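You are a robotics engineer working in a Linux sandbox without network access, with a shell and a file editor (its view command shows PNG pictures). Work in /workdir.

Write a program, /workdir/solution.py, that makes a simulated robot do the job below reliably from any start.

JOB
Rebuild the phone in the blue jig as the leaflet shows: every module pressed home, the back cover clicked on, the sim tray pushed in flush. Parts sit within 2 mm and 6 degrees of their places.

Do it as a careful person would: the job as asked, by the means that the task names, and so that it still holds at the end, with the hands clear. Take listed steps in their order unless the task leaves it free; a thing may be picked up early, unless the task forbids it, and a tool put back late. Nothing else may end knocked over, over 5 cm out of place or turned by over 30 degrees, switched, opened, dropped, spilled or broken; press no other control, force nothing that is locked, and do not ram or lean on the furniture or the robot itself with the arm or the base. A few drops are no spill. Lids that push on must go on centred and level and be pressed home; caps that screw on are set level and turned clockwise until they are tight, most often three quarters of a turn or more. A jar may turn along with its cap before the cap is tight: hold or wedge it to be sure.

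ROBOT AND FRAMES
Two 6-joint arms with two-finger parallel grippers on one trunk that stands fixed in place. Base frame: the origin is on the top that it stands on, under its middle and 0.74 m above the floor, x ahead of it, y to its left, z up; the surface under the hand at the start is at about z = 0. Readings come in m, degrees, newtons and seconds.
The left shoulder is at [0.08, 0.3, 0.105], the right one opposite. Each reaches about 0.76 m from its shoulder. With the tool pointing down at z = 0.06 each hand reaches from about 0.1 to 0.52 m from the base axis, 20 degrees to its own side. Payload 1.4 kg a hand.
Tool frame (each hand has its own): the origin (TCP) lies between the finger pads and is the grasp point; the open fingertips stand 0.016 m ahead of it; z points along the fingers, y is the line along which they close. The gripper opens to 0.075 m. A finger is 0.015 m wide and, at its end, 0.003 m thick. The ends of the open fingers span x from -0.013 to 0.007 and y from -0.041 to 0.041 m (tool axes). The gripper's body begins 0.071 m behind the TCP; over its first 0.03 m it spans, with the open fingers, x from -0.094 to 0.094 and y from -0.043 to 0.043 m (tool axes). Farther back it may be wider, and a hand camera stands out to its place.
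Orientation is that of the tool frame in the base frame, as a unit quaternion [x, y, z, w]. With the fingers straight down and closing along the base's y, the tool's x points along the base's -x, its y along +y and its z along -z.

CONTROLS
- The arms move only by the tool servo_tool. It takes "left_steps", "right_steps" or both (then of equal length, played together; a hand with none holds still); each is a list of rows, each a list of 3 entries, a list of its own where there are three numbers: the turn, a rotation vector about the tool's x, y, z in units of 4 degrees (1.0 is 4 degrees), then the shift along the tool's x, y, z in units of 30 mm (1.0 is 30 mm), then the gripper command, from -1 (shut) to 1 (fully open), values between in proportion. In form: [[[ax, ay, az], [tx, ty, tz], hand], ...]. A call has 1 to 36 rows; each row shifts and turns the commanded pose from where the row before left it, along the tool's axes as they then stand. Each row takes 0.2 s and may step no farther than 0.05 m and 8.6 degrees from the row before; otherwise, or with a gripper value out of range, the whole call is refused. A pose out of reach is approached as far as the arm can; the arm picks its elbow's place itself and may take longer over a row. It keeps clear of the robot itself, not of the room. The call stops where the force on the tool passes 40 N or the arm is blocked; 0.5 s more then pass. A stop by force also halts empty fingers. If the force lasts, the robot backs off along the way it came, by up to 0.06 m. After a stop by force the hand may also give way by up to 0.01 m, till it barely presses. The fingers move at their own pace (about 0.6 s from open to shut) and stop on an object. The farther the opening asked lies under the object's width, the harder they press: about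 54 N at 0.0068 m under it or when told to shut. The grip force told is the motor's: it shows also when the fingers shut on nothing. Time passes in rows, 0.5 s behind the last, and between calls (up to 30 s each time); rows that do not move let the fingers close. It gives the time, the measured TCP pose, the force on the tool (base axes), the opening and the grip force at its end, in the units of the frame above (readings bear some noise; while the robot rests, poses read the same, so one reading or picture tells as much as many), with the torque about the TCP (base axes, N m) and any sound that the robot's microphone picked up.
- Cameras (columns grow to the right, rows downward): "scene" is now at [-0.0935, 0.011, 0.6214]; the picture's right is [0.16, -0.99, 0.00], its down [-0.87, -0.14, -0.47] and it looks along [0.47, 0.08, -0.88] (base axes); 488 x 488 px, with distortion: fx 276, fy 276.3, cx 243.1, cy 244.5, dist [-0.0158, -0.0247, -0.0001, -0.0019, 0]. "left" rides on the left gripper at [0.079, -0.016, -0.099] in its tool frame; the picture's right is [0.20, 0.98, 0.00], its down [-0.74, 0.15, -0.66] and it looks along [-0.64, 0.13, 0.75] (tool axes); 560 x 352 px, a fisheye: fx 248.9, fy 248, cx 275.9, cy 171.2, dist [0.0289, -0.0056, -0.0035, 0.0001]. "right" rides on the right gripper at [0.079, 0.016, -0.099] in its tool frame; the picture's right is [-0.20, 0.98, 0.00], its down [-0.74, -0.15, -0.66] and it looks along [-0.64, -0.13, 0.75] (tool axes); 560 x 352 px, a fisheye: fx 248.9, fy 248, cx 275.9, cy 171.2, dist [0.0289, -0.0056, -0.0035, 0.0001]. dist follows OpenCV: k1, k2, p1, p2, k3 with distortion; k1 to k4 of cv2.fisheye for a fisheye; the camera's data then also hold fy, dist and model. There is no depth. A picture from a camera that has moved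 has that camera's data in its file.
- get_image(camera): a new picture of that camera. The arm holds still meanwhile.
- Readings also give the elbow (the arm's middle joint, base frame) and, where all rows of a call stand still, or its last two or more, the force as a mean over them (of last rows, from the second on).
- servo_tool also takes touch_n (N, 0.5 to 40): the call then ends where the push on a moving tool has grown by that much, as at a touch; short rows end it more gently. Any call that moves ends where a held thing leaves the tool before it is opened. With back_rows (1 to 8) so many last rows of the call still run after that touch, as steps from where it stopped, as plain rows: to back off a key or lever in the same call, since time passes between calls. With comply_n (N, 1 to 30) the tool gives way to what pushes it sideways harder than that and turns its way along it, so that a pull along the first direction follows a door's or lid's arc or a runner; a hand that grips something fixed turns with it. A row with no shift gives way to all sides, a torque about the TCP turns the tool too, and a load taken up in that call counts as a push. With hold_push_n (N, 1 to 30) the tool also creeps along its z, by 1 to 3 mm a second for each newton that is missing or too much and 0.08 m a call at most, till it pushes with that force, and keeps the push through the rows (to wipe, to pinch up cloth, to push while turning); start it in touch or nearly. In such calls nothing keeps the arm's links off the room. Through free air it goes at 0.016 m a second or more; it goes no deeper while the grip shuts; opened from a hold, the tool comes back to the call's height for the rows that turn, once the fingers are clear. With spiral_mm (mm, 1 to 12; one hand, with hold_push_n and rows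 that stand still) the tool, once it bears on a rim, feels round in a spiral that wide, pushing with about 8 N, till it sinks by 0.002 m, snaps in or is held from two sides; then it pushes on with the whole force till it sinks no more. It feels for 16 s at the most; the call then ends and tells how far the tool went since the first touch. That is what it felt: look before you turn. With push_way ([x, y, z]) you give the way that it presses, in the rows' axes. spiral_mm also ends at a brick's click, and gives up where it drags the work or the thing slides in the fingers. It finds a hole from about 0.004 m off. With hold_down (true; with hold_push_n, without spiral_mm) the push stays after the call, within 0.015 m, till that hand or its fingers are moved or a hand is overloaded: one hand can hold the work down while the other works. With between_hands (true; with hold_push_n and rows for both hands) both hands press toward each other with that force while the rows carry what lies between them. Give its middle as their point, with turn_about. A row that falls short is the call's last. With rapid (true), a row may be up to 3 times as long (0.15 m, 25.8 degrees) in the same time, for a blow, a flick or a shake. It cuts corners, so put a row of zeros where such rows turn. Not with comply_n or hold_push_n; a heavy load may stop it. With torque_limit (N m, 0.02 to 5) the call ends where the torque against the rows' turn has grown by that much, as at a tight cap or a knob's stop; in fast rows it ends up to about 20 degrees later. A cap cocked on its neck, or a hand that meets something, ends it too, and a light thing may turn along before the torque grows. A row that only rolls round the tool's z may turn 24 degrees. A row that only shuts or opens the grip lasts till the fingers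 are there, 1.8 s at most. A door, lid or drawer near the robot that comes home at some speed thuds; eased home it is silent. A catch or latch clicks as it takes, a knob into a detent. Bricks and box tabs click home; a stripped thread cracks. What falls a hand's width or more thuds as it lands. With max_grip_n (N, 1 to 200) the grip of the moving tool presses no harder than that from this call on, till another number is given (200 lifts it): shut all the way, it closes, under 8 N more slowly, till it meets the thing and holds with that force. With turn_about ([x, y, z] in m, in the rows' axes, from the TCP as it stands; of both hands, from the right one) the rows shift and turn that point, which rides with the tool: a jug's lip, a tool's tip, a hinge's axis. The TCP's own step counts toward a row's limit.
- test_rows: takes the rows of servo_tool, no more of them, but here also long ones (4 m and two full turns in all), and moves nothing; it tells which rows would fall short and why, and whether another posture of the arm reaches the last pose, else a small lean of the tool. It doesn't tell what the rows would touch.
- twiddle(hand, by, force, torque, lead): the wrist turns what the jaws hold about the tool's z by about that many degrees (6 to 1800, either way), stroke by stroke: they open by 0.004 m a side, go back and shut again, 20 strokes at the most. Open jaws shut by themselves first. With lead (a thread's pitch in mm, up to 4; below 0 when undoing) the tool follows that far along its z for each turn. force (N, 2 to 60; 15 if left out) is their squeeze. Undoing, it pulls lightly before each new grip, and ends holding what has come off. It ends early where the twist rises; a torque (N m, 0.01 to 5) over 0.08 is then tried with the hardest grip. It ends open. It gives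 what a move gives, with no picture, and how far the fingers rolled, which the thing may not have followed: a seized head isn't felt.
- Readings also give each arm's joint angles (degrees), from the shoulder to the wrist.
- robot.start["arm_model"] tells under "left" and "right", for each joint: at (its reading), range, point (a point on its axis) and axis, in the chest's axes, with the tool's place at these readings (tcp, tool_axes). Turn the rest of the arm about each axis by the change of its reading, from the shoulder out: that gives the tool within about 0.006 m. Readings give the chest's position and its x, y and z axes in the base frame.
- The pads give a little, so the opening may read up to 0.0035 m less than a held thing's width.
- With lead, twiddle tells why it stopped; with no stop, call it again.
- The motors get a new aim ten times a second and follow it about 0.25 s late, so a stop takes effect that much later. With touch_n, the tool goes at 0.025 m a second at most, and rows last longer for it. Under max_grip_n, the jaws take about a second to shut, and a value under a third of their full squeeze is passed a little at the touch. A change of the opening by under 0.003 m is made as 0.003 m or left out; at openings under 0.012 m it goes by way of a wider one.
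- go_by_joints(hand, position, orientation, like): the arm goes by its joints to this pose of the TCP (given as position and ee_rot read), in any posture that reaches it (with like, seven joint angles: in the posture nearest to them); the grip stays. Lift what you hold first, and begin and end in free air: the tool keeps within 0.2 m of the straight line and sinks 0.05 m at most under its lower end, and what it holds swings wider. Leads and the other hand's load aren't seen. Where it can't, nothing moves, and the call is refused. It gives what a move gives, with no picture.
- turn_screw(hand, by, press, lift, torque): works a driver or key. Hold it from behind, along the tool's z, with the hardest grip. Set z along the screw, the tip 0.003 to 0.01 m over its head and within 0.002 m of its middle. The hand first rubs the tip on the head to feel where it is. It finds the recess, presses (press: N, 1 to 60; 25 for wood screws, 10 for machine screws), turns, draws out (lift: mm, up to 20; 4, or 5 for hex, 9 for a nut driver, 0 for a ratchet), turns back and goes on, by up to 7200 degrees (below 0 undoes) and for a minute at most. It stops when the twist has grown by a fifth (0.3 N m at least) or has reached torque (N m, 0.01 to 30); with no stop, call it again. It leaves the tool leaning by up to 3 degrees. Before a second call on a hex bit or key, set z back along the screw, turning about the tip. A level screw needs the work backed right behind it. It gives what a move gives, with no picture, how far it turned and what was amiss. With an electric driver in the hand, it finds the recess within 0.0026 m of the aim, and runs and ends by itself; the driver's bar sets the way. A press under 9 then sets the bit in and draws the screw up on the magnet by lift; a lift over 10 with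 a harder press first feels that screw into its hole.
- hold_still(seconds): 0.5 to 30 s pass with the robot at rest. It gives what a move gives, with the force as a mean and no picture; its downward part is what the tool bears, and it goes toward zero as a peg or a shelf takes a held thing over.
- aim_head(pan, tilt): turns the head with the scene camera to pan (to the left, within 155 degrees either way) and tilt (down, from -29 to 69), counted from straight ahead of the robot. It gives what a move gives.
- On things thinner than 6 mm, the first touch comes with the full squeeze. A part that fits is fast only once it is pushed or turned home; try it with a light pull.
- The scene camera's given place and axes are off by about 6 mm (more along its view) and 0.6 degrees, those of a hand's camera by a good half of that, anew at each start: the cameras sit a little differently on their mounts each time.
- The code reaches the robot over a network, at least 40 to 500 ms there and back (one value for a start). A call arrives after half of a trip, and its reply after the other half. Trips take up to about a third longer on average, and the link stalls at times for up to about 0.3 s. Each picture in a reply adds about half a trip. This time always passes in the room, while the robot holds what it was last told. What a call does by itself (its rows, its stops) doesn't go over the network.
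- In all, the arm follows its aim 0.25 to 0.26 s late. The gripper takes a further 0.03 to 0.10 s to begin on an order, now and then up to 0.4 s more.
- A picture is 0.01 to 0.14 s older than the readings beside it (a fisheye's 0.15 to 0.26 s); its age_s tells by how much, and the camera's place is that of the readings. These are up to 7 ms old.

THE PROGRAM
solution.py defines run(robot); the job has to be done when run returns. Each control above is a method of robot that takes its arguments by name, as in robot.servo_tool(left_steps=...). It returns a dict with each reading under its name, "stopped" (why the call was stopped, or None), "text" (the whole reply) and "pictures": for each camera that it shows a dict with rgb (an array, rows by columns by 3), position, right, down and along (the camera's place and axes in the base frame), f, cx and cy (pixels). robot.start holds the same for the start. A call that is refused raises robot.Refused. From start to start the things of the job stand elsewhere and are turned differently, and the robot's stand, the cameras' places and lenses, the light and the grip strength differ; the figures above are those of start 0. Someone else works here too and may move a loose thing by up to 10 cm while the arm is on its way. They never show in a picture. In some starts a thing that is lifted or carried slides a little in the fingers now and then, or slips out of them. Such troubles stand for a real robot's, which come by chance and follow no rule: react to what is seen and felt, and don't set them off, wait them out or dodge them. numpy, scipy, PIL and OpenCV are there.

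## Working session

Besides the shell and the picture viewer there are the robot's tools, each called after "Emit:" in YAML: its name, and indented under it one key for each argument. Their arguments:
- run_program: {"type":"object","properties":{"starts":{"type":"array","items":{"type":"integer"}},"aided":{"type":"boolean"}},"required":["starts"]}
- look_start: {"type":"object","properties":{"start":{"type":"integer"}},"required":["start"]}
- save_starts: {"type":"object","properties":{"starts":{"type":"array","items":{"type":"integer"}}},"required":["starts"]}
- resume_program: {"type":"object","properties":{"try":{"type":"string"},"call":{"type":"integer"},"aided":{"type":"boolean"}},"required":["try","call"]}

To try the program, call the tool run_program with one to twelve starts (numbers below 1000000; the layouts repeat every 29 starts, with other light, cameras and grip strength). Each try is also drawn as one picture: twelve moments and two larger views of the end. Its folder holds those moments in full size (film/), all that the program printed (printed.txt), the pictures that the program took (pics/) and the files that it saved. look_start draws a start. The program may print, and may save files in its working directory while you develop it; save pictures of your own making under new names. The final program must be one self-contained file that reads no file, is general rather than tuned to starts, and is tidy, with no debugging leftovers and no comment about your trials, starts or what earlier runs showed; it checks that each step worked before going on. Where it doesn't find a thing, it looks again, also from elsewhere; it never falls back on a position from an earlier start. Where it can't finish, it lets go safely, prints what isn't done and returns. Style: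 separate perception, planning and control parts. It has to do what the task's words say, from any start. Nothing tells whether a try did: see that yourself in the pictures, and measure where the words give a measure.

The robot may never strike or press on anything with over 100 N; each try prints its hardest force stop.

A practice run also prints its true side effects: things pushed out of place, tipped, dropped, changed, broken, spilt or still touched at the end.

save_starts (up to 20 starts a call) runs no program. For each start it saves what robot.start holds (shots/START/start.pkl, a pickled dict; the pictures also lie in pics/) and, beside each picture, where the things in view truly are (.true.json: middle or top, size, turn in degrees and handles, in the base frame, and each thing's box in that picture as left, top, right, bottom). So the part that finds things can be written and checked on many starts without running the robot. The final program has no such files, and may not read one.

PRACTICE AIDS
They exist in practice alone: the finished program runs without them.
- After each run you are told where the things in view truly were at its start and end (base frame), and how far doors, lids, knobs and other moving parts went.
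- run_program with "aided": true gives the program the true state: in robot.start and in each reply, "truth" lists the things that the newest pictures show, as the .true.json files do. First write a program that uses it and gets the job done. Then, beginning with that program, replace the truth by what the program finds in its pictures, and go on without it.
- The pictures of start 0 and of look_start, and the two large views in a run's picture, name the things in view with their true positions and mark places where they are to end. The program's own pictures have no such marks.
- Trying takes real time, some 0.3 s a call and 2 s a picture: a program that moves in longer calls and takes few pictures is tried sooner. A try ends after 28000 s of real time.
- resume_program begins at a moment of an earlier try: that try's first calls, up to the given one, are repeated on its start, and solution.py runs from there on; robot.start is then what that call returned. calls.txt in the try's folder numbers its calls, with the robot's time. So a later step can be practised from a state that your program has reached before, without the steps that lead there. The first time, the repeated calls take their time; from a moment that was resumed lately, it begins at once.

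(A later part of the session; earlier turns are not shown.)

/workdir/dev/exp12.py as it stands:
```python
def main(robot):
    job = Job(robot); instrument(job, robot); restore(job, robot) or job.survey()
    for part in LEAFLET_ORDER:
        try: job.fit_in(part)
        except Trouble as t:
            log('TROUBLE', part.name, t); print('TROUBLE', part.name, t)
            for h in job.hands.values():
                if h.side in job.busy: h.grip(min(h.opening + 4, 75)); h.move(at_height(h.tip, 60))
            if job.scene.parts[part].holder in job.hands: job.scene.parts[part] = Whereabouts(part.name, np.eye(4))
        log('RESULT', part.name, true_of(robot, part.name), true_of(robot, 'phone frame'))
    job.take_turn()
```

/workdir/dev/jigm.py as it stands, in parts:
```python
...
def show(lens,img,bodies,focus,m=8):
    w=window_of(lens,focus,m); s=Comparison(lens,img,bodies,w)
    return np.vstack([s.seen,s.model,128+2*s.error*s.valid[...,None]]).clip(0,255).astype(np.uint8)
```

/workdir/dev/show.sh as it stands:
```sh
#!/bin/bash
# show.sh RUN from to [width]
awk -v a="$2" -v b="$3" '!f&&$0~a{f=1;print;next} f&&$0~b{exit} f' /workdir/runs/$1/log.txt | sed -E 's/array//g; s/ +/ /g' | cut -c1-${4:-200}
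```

```bash
cd /workdir
for s in 2 5 8 9; do echo "#### $s"; grep -E "^(drift|held off)|fit_in" runs/022_start$s/log.txt | python -c "
import sys,re
import numpy as np
for l in sys.stdin:
    if 'fit_in' in l: print(); print('%-13s'%' '.join(l.split()[3:-2])[:13],end=' ')
    elif l.startswith('drift'):
        v=[float(x) for x in re.findall(r'-?\d+\.\d*',l)]; print('(%.1f %.1f %.0f)'%(v[0],v[2],v[4]),end='')
print()
"; done
```

```text
#### 2

port board    (-0.2 0.6 1)(0.5 -0.4 2)(0.6 -0.5 2)(0.5 -0.2 1)
main board    (0.3 -0.4 1)(-0.3 0.4 0)(-0.3 0.5 0)(-0.2 0.3 0)
radio shield  (-0.8 0.1 4)(0.9 0.2 3)(0.3 0.1 1)
shield plate  (-0.0 0.1 2)(0.2 0.0 -1)(0.4 0.0 -1)(0.3 -0.0 1)(0.3 0.1 -1)
earpiece      (0.0 -0.3 2)(-0.2 -0.3 -0)(-0.3 -0.2 0)
small camera  (0.3 -0.1 1)(0.5 -0.1 3)(-0.2 -0.0 -2)
large camera  (-1.2 0.1 -3)(-1.3 -0.1 -5)(-1.1 -0.0 -3)(-1.3 -0.1 -4)(-0.9 -0.0 -2)(-1.9 -0.2 -7)
vibration mot (-0.2 -0.1 -1)(-0.2 0.0 1)(-0.2 -0.0 0)(-0.2 0.0 1)(-0.3 -0.0 -1)(-0.4 0.0 -0)(-0.1 -0.0 1)(-0.3 0.0 -0)(-0.2 0.0 1)(-0.4 -0.1 -2)
loudspeaker   (-0.2 -0.1 2)(-0.2 -0.1 0)(-0.8 -0.1 -3)
battery       (0.1 -0.1 -0)(0.2 -0.1 -1)(0.9 -1.0 -0)
link strip    (0.1 -0.4 0)(-0.1 -0.4 -0)(0.2 -0.5 1)(-0.2 -0.3 -0)(-0.1 -0.5 -0)
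back cover    
#### 5

port board    (-0.7 0.1 0)(-0.4 -0.3 1)(-0.5 -0.3 1)(-0.6 -0.2 1)(-0.4 -0.4 1)(-0.5 -0.2 1)(-0.3 -0.4 1)
main board    (0.2 -0.3 0)(-0.0 0.1 0)(-0.1 0.1 -0)(-0.1 0.1 0)
radio shield  (-0.3 0.0 4)(-0.7 0.0 0)(-0.0 0.0 -5)(-0.1 0.1 -4)(0.1 0.0 -3)
shield plate  (-0.4 -0.0 2)(-0.1 -0.0 2)(-0.2 0.1 0)
earpiece      (0.1 -0.1 1)(-0.3 -0.1 -2)(-0.2 -0.1 -2)
small camera  (-1.4 -0.1 -1)(-1.7 -0.1 -2)(-1.6 -0.1 -2)(-1.0 -0.1 -1)
large camera  (0.1 0.1 3)(0.0 0.0 0)(-0.3 -0.1 -3)(0.0 -0.0 -0)(-0.2 -0.1 -2)(-0.0 -0.0 -0)(0.0 0.0 -1)(-0.9 -0.2 -6)
vibration mot (0.1 -0.1 1)(-0.2 0.0 1)(-0.3 -0.0 0)(-0.0 -0.0 -0)
loudspeaker   (-0.5 0.0 2)(-0.4 -0.1 1)(-1.0 -0.1 -2)
battery       
link strip    (-1.1 -0.1 -1)(-0.3 -0.6 0)(-0.6 -0.3 -0)(-0.1 -0.5 1)
back cover    (0.0 -0.1 -0)(0.0 -0.0 0)(0.0 -0.1 0)(0.3 0.4 1)(0.2 0.1 1)
sim tray      (-0.7 0.6 -0)(-0.9 0.8 0)
#### 8

port board    (-0.4 0.4 0)(0.1 -0.3 1)(0.1 -0.4 2)(0.2 -0.3 1)(0.2 -0.3 1)(0.5 -0.5 2)
main board    (0.0 -0.1 1)(-0.0 -0.0 0)(-0.0 -0.0 -0)
radio shield  (-0.4 0.0 3)(1.0 0.1 3)(-0.2 0.1 -2)(0.4 0.1 1)
shield plate  (-0.2 -0.1 1)(0.2 -0.1 0)(0.1 0.0 -1)
earpiece      (-1.6 -0.2 -1)(-1.7 -0.2 -2)(-1.8 -0.1 -2)
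small camera  (-0.1 -0.0 -1)(0.0 -0.1 0)(0.0 -0.1 0)(-0.2 -0.1 -2)
large camera  (0.1 0.1 2)(-0.3 0.0 -1)(-0.1 0.0 -0)
vibration mot (0.3 -0.0 3)(-0.2 -0.0 -0)(-0.0 -0.1 -1)
loudspeaker   (-0.1 -0.2 2)(-0.0 -0.3 -0)(-0.2 -0.1 -1)(0.2 -0.1 0)
battery       (0.5 -0.3 0)(0.5 -0.2 -0)(1.2 -1.1 -0)
link strip    (0.3 0.0 1)(0.8 0.0 2)(0.9 -0.0 2)(1.0 -0.3 3)
back cover    (0.0 -0.2 0)(-0.0 -0.1 0)(0.2 -0.2 1)
sim tray      (0.1 -0.4 1)(0.1 -0.5 -0)(0.1 -0.4 -0)
#### 9

port board    (-0.9 0.3 0)(-0.6 0.1 1)(-0.1 -0.3 2)(0.3 -0.6 2)
main board    (-0.1 -0.1 0)(0.1 -0.3 0)(0.0 -0.1 -0)(0.1 -0.1 0)
radio shield  (-0.3 0.1 2)(-0.1 0.1 -1)(0.1 0.1 -1)
shield plate  (-0.5 0.1 1)(-0.0 -0.0 0)(-0.0 0.0 -0)
earpiece      (-0.1 -0.2 -1)(-0.2 -0.2 -2)(-0.3 -0.2 -3)
small camera  (-0.7 -0.2 -0)(-0.6 -0.2 1)(-0.5 -0.2 2)(-0.8 -0.2 -1)
large camera  (-0.3 -0.1 0)(0.3 -0.1 2)(0.1 -0.0 1)
vibration mot (0.4 -0.3 2)(-0.1 -0.0 -0)(-0.1 -0.1 -1)
loudspeaker   (-0.1 -0.0 2)(0.2 -0.1 1)(0.1 -0.0 1)(0.3 -0.0 1)
battery       (0.4 -0.6 0)(0.3 -0.1 -1)(0.1 -0.0 -1)(0.7 -0.9 -1)
link strip    (0.3 -0.9 1)(0.7 -0.8 2)(0.3 -1.1 1)(0.6 -1.1 2)
back cover    (-0.1 -0.4 -0)(0.1 -0.1 -0)(0.1 -0.1 0)(0.1 -0.1 0)
sim tray      (-0.6 -0.9 0)(-1.0 -0.5 1)(-0.2 -0.8 3)
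```

```bash
cd /workdir && ls runs/022_start5/pics | grep scene; python - <<'EOF'
import cv2,glob
f=[x for x in sorted(glob.glob('/workdir/runs/022_start5/pics/*scene.png'))][-1]
a=cv2.imread(f); cv2.imwrite('/workdir/pics/a.png',cv2.resize(a[150:350,100:400],None,fx=3.5,fy=3.5,interpolation=cv2.INTER_CUBIC))
EOF
```

```text
000_scene.json
000_scene.png
504_scene.json
504_scene.png
505_scene.json
505_scene.png
```

View /workdir/pics/a.png

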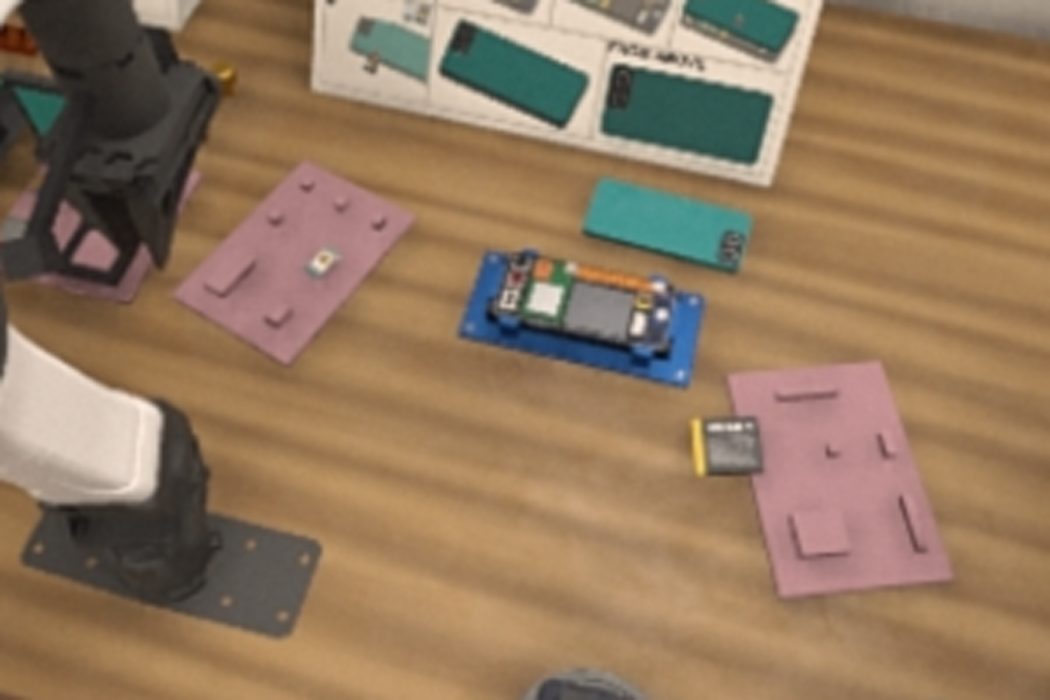

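```bash
cd /workdir; ls; wc -l src/*.py dev/harness.py dev/exp12.py
```

```text
build.sh
dev
pics
runs
shots
solution.py
src
start0
  123 src/a_geometry.py
  146 src/b_models.py
  334 src/c_vision.py
   50 src/d_search.py
  140 src/e_estimate.py
  128 src/f_scene.py
   92 src/g_plan.py
  133 src/h_control.py
  272 src/i_job.py
   77 dev/harness.py
   11 dev/exp12.py
 1506 total
```

```bash
cd /workdir; cat src/a_geometry.py src/b_models.py
```

```text
from dataclasses import dataclass, field

import cv2
import numpy as np
import scipy.sparse as sparse
from scipy.optimize import least_squares
from scipy.spatial import ConvexHull
from scipy.spatial.transform import Rotation


# ----------------------------------------------------------------------------
# Geometry. Lengths are in mm, angles in degrees, poses are 4 x 4 matrices.
# ----------------------------------------------------------------------------

def pose(shift=(0, 0, 0), turn=(0, 0, 0)):
    """Pose from a shift and a rotation vector."""
    result = np.eye(4)
    result[:3, :3] = Rotation.from_rotvec(turn, degrees=True).as_matrix()
    result[:3, 3] = shift
    return result


def flat_pose(x, y, z=0.0, yaw=0.0):
    return pose((x, y, z), (0, 0, yaw))


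def hand_pose(point, yaw, pitch=0.0):
    """Fingers down at a point. At yaw 0 they close along y and the camera looks toward +x;
    a positive pitch leans the fingers the way the camera looks."""
    return flat_pose(*point, yaw) @ pose(turn=(0, 180 - pitch, 0))


def inverse(frame):
    result = np.eye(4)
    result[:3, :3] = frame[:3, :3].T
    result[:3, 3] = -frame[:3, :3].T @ frame[:3, 3]
    return result


def carry(frame, points):
    return np.asarray(points, float) @ frame[:3, :3].T + frame[:3, 3]


def turn_of(frame):
    return Rotation.from_matrix(frame[..., :3, :3]).as_rotvec(degrees=True)


def twist_of(frame):
    """Shift and rotation vector of a pose, as six numbers."""
    return np.r_[frame[:3, 3], turn_of(frame)]


def yaw_of(frame):
    return np.degrees(np.arctan2(frame[1, 0] - frame[0, 1], frame[0, 0] + frame[1, 1]))


def wrap(angle, period=360.0):
    return (angle + period / 2) % period - period / 2


class Solid:
    """A convex piece of a model: the hull of some points, in one colour.
    With a `floor` colour it is a hollow in the pieces listed before it."""

    def __init__(self, points, colour, floor=None):
        points = np.asarray(points, float)
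        planes = ConvexHull(points).equations
        planes = planes[np.unique(planes.round(5) + 0.0, axis=0, return_index=True)[1]]
        self.points, self.colour, self.floor = points, colour, floor
        self.normals, self.offsets = planes[:, :3], -planes[:, 3]
        low, high = points.min(0), points.max(0)
        steps = [np.linspace(a, b, 2 + int((b - a) / 20)) for a, b in zip(low, high)]
        self.cage = np.stack(np.meshgrid(*steps), -1).reshape(-1, 3)


def prism(outline, z0, z1, colour):
    return Solid([(x, y, z) for x, y in outline for z in (z0, z1)], colour)


def rounded(size_x, size_y, radius, steps=4):
    """Outline of a rectangle with round corners, counter-clockwise."""
    outline = []
    for quarter, (sx, sy) in enumerate([(1, 1), (-1, 1), (-1, -1), (1, -1)]):
        for angle in np.radians(90 * quarter + np.linspace(0, 90, steps if radius else 1)):
            outline.append((sx * (size_x / 2 - radius) + radius * np.cos(angle),
                            sy * (size_y / 2 - radius) + radius * np.sin(angle)))
    return np.array(outline)


def box(x, y, size_x, size_y, z0, z1, colour, radius=0.0):
    return prism(rounded(size_x, size_y, radius) + (x, y), z0, z1, colour)


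def span(x0, x1, y0, y1, z0, z1, colour):
    return box((x0 + x1) / 2, (y0 + y1) / 2, abs(x1 - x0), abs(y1 - y0), z0, z1, colour)


def disc(x, y, diameter, z0, z1, colour):
    angles = np.radians(np.arange(0, 360, 22.5))
    radius = 1.013 * diameter / 2
    return prism(np.c_[x + radius * np.cos(angles), y + radius * np.sin(angles)], z0, z1, colour)


def ring(outer, inner, z0, z1, colour):
    """The wall between two outlines with equally many points."""
    return [prism([outer[i - 1], outer[i], inner[i], inner[i - 1]], z0, z1, colour)
            for i in range(len(outer))]


def moved(solids, frame):
    return [Solid(carry(frame, solid.points), solid.colour, solid.floor) for solid in solids]


def surface(solids, places):
    """Height of the solids' top over level places, hollows aside."""
    heights = np.zeros(len(places))
    for solid in solids:
        if solid.floor is None:
            gaps, slopes = solid.offsets - places @ solid.normals[:, :2].T, solid.normals[:, 2]
            levels = gaps / np.where(abs(slopes) < 1e-6, 1e-6, slopes)
            top, bottom = levels[:, slopes > -1e-6].min(1), levels[:, slopes <= -1e-6].max(1)
            heights = np.maximum(heights, np.where(top > bottom, top, 0))
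    return heights


# ----------------------------------------------------------------------------
# Models of the things. Each has its origin in the middle of its underside and,
# once built in, its axes along the jig's: y toward the phone's camera end.
# ----------------------------------------------------------------------------

COLOURS = {
    "table": (185, 150, 100), "finger": (62, 60, 58), "blue": (55, 125, 215), "pad": (62, 62, 62),
    "screw": (205, 205, 205), "case": (165, 165, 165), "deck": (150, 152, 156), "rib": (62, 62, 64),
    "slot": (15, 15, 15), "pink": (200, 155, 170), "post": (170, 130, 140), "green": (40, 125, 70),
    "navy": (70, 95, 170), "chip": (65, 65, 68), "die": (100, 100, 108), "gold": (220, 175, 60),
    "steel": (200, 200, 202), "copper": (215, 125, 65), "white": (225, 225, 215), "black": (55, 55, 55),
    "red": (190, 55, 50), "glass": (50, 52, 65), "yellow": (240, 200, 60), "orange": (230, 140, 40),
    "teal": (65, 165, 160), "print": (130, 130, 130),
}

POST_TOP = 14.0
DECK = 28.0
POCKETS = [  # middle, size and floor
    (-5.5, -12.3, 43.5, 47.9, 25.4), (0, -57.1, 54.2, 12.1, 25.4), (-14, -43.7, 26.3, 12.7, 25.4),
    (6.4, -43.7, 12.7, 12.7, 25.5), (18.6, 55.1, 14.7, 14.4, 24.6), (1.9, 55.1, 13.4, 13.3, 25.1),
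    (-16.6, 55, 18.2, 11.2, 25.2)]


def jig_solids():
    solids = [box(0, 0, 83.5, 180.2, 0, 5.7, "blue"), box(0, 0, 51.9, 144.5, 5.7, 22, "pad")]
    for a in (1, -1):
        solids.append(span(-16, 16, 66.6 * a, 72.2 * a, 5.7, 26.9, "blue"))
        for b in (1, -1):
            solids += [disc(34.2 * a, 82.4 * b, 5.6, 5.7, 7.5, "screw"),
                       span(30.6 * a, 36.1 * a, 44.2 * b, 58.2 * b, 5.7, 26.9, "blue")]
    outer, inner = rounded(56.75, 128.75, 3.75, 3), rounded(55, 127, 2.85, 3)
    solids += [box(0, 0, 60, 132, 22.4, DECK - 0.07, "case", 5.4), prism(inner, 26, DECK, "deck")]
    for x, y, size_x, size_y, _ in POCKETS:
        low, high = rounded(size_x, size_y, 0) + (x, y), rounded(size_x + 2.15, size_y + 2.15, 0) + (x, y)
        solids.append(Solid([(*p, DECK - 0.7) for p in low] + [(*p, DECK + 0.02) for p in high], "rib", "deck"))
    for x, y, size_x, size_y, floor in POCKETS:
        solids.append(Solid(box(x, y, size_x, size_y, floor, DECK - 0.68, "rib").points, "rib", "deck"))
    solids += ring(outer, inner, 25, 30, "rib")
    solids += [box(0, y, 55.2, 1.24, 27, 29.05, "rib") for y in (46.35, 12.2)]
    return solids + [span(-30.03, -29, 20.7, 37.5, 25.2, 27.15, "slot")]


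def finger_solids(opening, margin=0.0):
    """Both fingers in the tip's axes: the tool's, moved to the middle of the fingertips' edge."""
    sections = [(-0.8, -6, 6, -0.14, 2.7), (-27.3, -30.7, 5.7, 0.83, 7.66), (-67.7, -56.7, 6, 3.3, 24.4)]
    corners = [[(x, 0.5065 * opening + y, z + margin) for x in (back - margin, front + margin)
                for y in (inner - margin, outer + margin)] for z, back, front, inner, outer in sections]
    return [Solid(np.array(lower + upper) * (1, side, 1), "finger")
            for side in (1, -1) for lower, upper in zip(corners, corners[1:])]


TIP_IN_TOOL = pose((-0.8, 0, 16.5))
TIP_LENGTH = 12.0
WIDEST = 75.0
PALM = [span(-30, 9, -80, 80, -96, -62, "finger")]


@dataclass(eq=False)
class Part:
    """`grips` are ways to hold it: the axis across which the fingers close, the place of the
    fingertips' middle, and the width there. `post` is its stand's place and size on its rest."""
    name: str
    solids: list
    rest: str
    post: tuple
    seat: tuple
    grips: list
    snaps: bool = True

    def __post_init__(self):
        self.size = np.ptp(np.vstack([solid.points for solid in self.solids]), axis=0)
        self.top = surface(self.solids, np.zeros((1, 2)))[0]


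def camera_solids(side, barrel, glass, colour):
    return [box(0, 0, side, side, 0, 5.1, "steel"), disc(0, 0, barrel, 1, 7.8, colour), disc(0, 0, glass, 1, 7.9, "glass")]


PORT_BOARD = Part(
    "port board",
    [box(0, 0, 53.7, 11.5, 0, 1.35, "navy"), box(22.3, 2.2, 7.6, 6.3, 0.5, 2.3, "gold"),
     box(11, 0, 6, 7.9, 0.5, 4.3, "chip"), box(0, -1.5, 8.4, 7.4, 0.5, 4.2, "steel"),
     box(-17.1, 0, 11.9, 7.9, 0.5, 4.3, "chip")],
    "module rest", (-45.1, -42.1, 34.6, 7.6, 14), (0, -57.1, 25.4), [("y", (0, 0, -1.4), 11.5)])
MAIN_BOARD = Part(
    "main board",
    [box(0, 0, 53.7, 32.1, 0, 1.6, "green"), box(-10, 0, 23, 19, 1, 3.65, "chip"), box(-10, 0, 12.1, 12.2, 1, 3.75, "die"),
     box(15, 8, 13.8, 9.9, 1, 3.55, "chip"), box(22.3, -11.2, 6.6, 6, 1, 1.9, "gold")],
    "board rest", (-45, 30, 39.5, 20.5, 14.3), (0, 29.3, DECK), [("y", (0, 0, -1.2), 32)])
RADIO_SHIELD = Part(
    "radio shield",
    [box(0, 0, 16.8, 12.9, 0, 2.8, "copper", 1.5)] + [box(x, 0, 1.1, 1.1, 1, 2.83, "black") for x in (-4, 4)],
    "board rest", (60.1, -40.1, 10.4, 7.4, 16), (15, 37.3, 29.5), [("y", (0, 0, 0), 13), ("x", (0, 0, 0), 17)])
SHIELD_PLATE = Part(
    "shield plate",
    [box(0, 0, 26.1, 22.1, 0, 3, "steel", 1.5)] +
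    [box(x, y, 1.1, 1.1, 1, 3.03, "black") for x in (-8, 0, 8) for y in (-6, 6)],
    "board rest", (-55, -28.2, 17.2, 14.5, 16), (-10, 29.3, 29.5), [("y", (0, 0, 0), 22)])
EARPIECE = Part(
    "earpiece", [box(0, 0, 17.1, 9.9, 0, 6, "white", 0.8), box(0, 0, 12.8, 4.8, 1, 6.05, "chip")],
    "board rest", (60.2, -2.1, 11.4, 7.2, 14), (-16.6, 55, 25.2), [("y", (0, 0, 3.2), 10)], snaps=False)
SMALL_CAMERA = Part(
    "small camera", camera_solids(11.5, 10.1, 5.75, "red"),
    "board rest", (60.2, 36, 7.7, 7.9, 14), (1.9, 55.1, 25.1), [("y", (0, 0, 2.3), 11.5), ("x", (0, 0, 2.3), 11.5)])
LARGE_CAMERA = Part(
    "large camera", camera_solids(12.5, 10.9, 6.7, "black"),
    "board rest", (18, 36, 8.6, 8.3, 14), (18.6, 55.1, 24.6), [("y", (0, 0, 2.3), 12.5), ("x", (0, 0, 2.3), 12.5)])
MOTOR = Part(
    "vibration motor", [disc(0, 0, 11.3, 0, 5.7, "gold"), disc(0, 0, 7, 1, 5.8, "chip")],
    "module rest", (14.1, -2, 7.6, 7.5, 14), (6.4, -43.7, 25.5),
    [("y", (0, 0, 2.9), 11.3), ("x", (0, 0, 2.9), 11.3)], snaps=False)
LOUDSPEAKER = Part(
    "loudspeaker", [box(0, 0, 25.7, 11.9, 0, 6.4, "black", 1), box(0, 0, 18.3, 8.3, 1, 6.5, "steel")],
    "module rest", (14.1, -42.1, 17.8, 7.7, 14), (-14, -43.7, 25.4), [("y", (0, 0, 3.5), 12)])
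BATTERY = Part(
    "battery", [span(-21.25, 21.25, -23.6, 17.4, 0, 6, "chip"), span(-21.25, 21.25, 17.4, 23.6, 0, 6, "yellow")],
    "module rest", (-46.1, 24.2, 28, 33, 14), (-5.5, -12.3, 25.4),
    [("x", (0, 0, 3), 42.5), ("y", (0, 0, 3), 47)], snaps=False)
LINK_STRIP = Part(
    "link strip",
    [box(0, 0, 8.4, 76, 0, 2.25, "orange")] + [box(0, y, 7.9, 7.7, 2.25, 4.6, "steel") for y in (-34.2, 34.2)],
    "module rest", (60.3, 4, 5.4, 47.4, 14), (22.3, -18, 28.1), [("x", (0, 0, -0.5), 8.4)])
BACK_COVER = Part(
    "back cover",
    [box(0, 0, 59.5, 132, 0, 7.6, "teal", 5.7), box(10.6, 54.7, 33.8, 18.2, 1, 7.7, "black", 4.7),
     disc(18.9, 54.7, 12.1, 1, 7.8, "steel"), disc(2.5, 54.7, 10.8, 1, 7.8, "steel"),
     disc(18.9, 54.7, 9.4, 1, 7.85, "glass"), disc(2.5, 54.7, 8.35, 1, 7.85, "glass")],
    None, None, (0, 0, DECK), [("x", (0, 0, 2.5), 60)])
SIM_TRAY = Part(
    "sim tray",
    [span(-12.6, 15.1, -8.05, 8.05, 0, 1.45, "steel"), span(-15.1, -12.6, -8, 8, 0, 1.75, "teal"),
     span(-8, 7.8, -5.5, 5.5, 0.5, 1.55, "white"), span(-2.8, 6.3, -3.85, 3.85, 0.5, 1.6, "gold")],
    "board rest", (2, -28.2, 19.8, 11.5, 14), (-15, 29.1, 25.1), [("y", (-10, 0, -3.2), 16)], snaps=False)

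LEAFLET_ORDER = [PORT_BOARD, MAIN_BOARD, RADIO_SHIELD, SHIELD_PLATE, EARPIECE, SMALL_CAMERA, LARGE_CAMERA,
                 MOTOR, LOUDSPEAKER, BATTERY, LINK_STRIP, BACK_COVER, SIM_TRAY]


def rest_solids(name):
    return [box(0, 0, 170, 120, 0, 6, "pink")] + [
        box(*part.post[:4], 6, part.post[4], "post") for part in LEAFLET_ORDER if part.rest == name]


FIXTURES = {"jig": jig_solids(), "board rest": rest_solids("board rest"), "module rest": rest_solids("module rest")}
```

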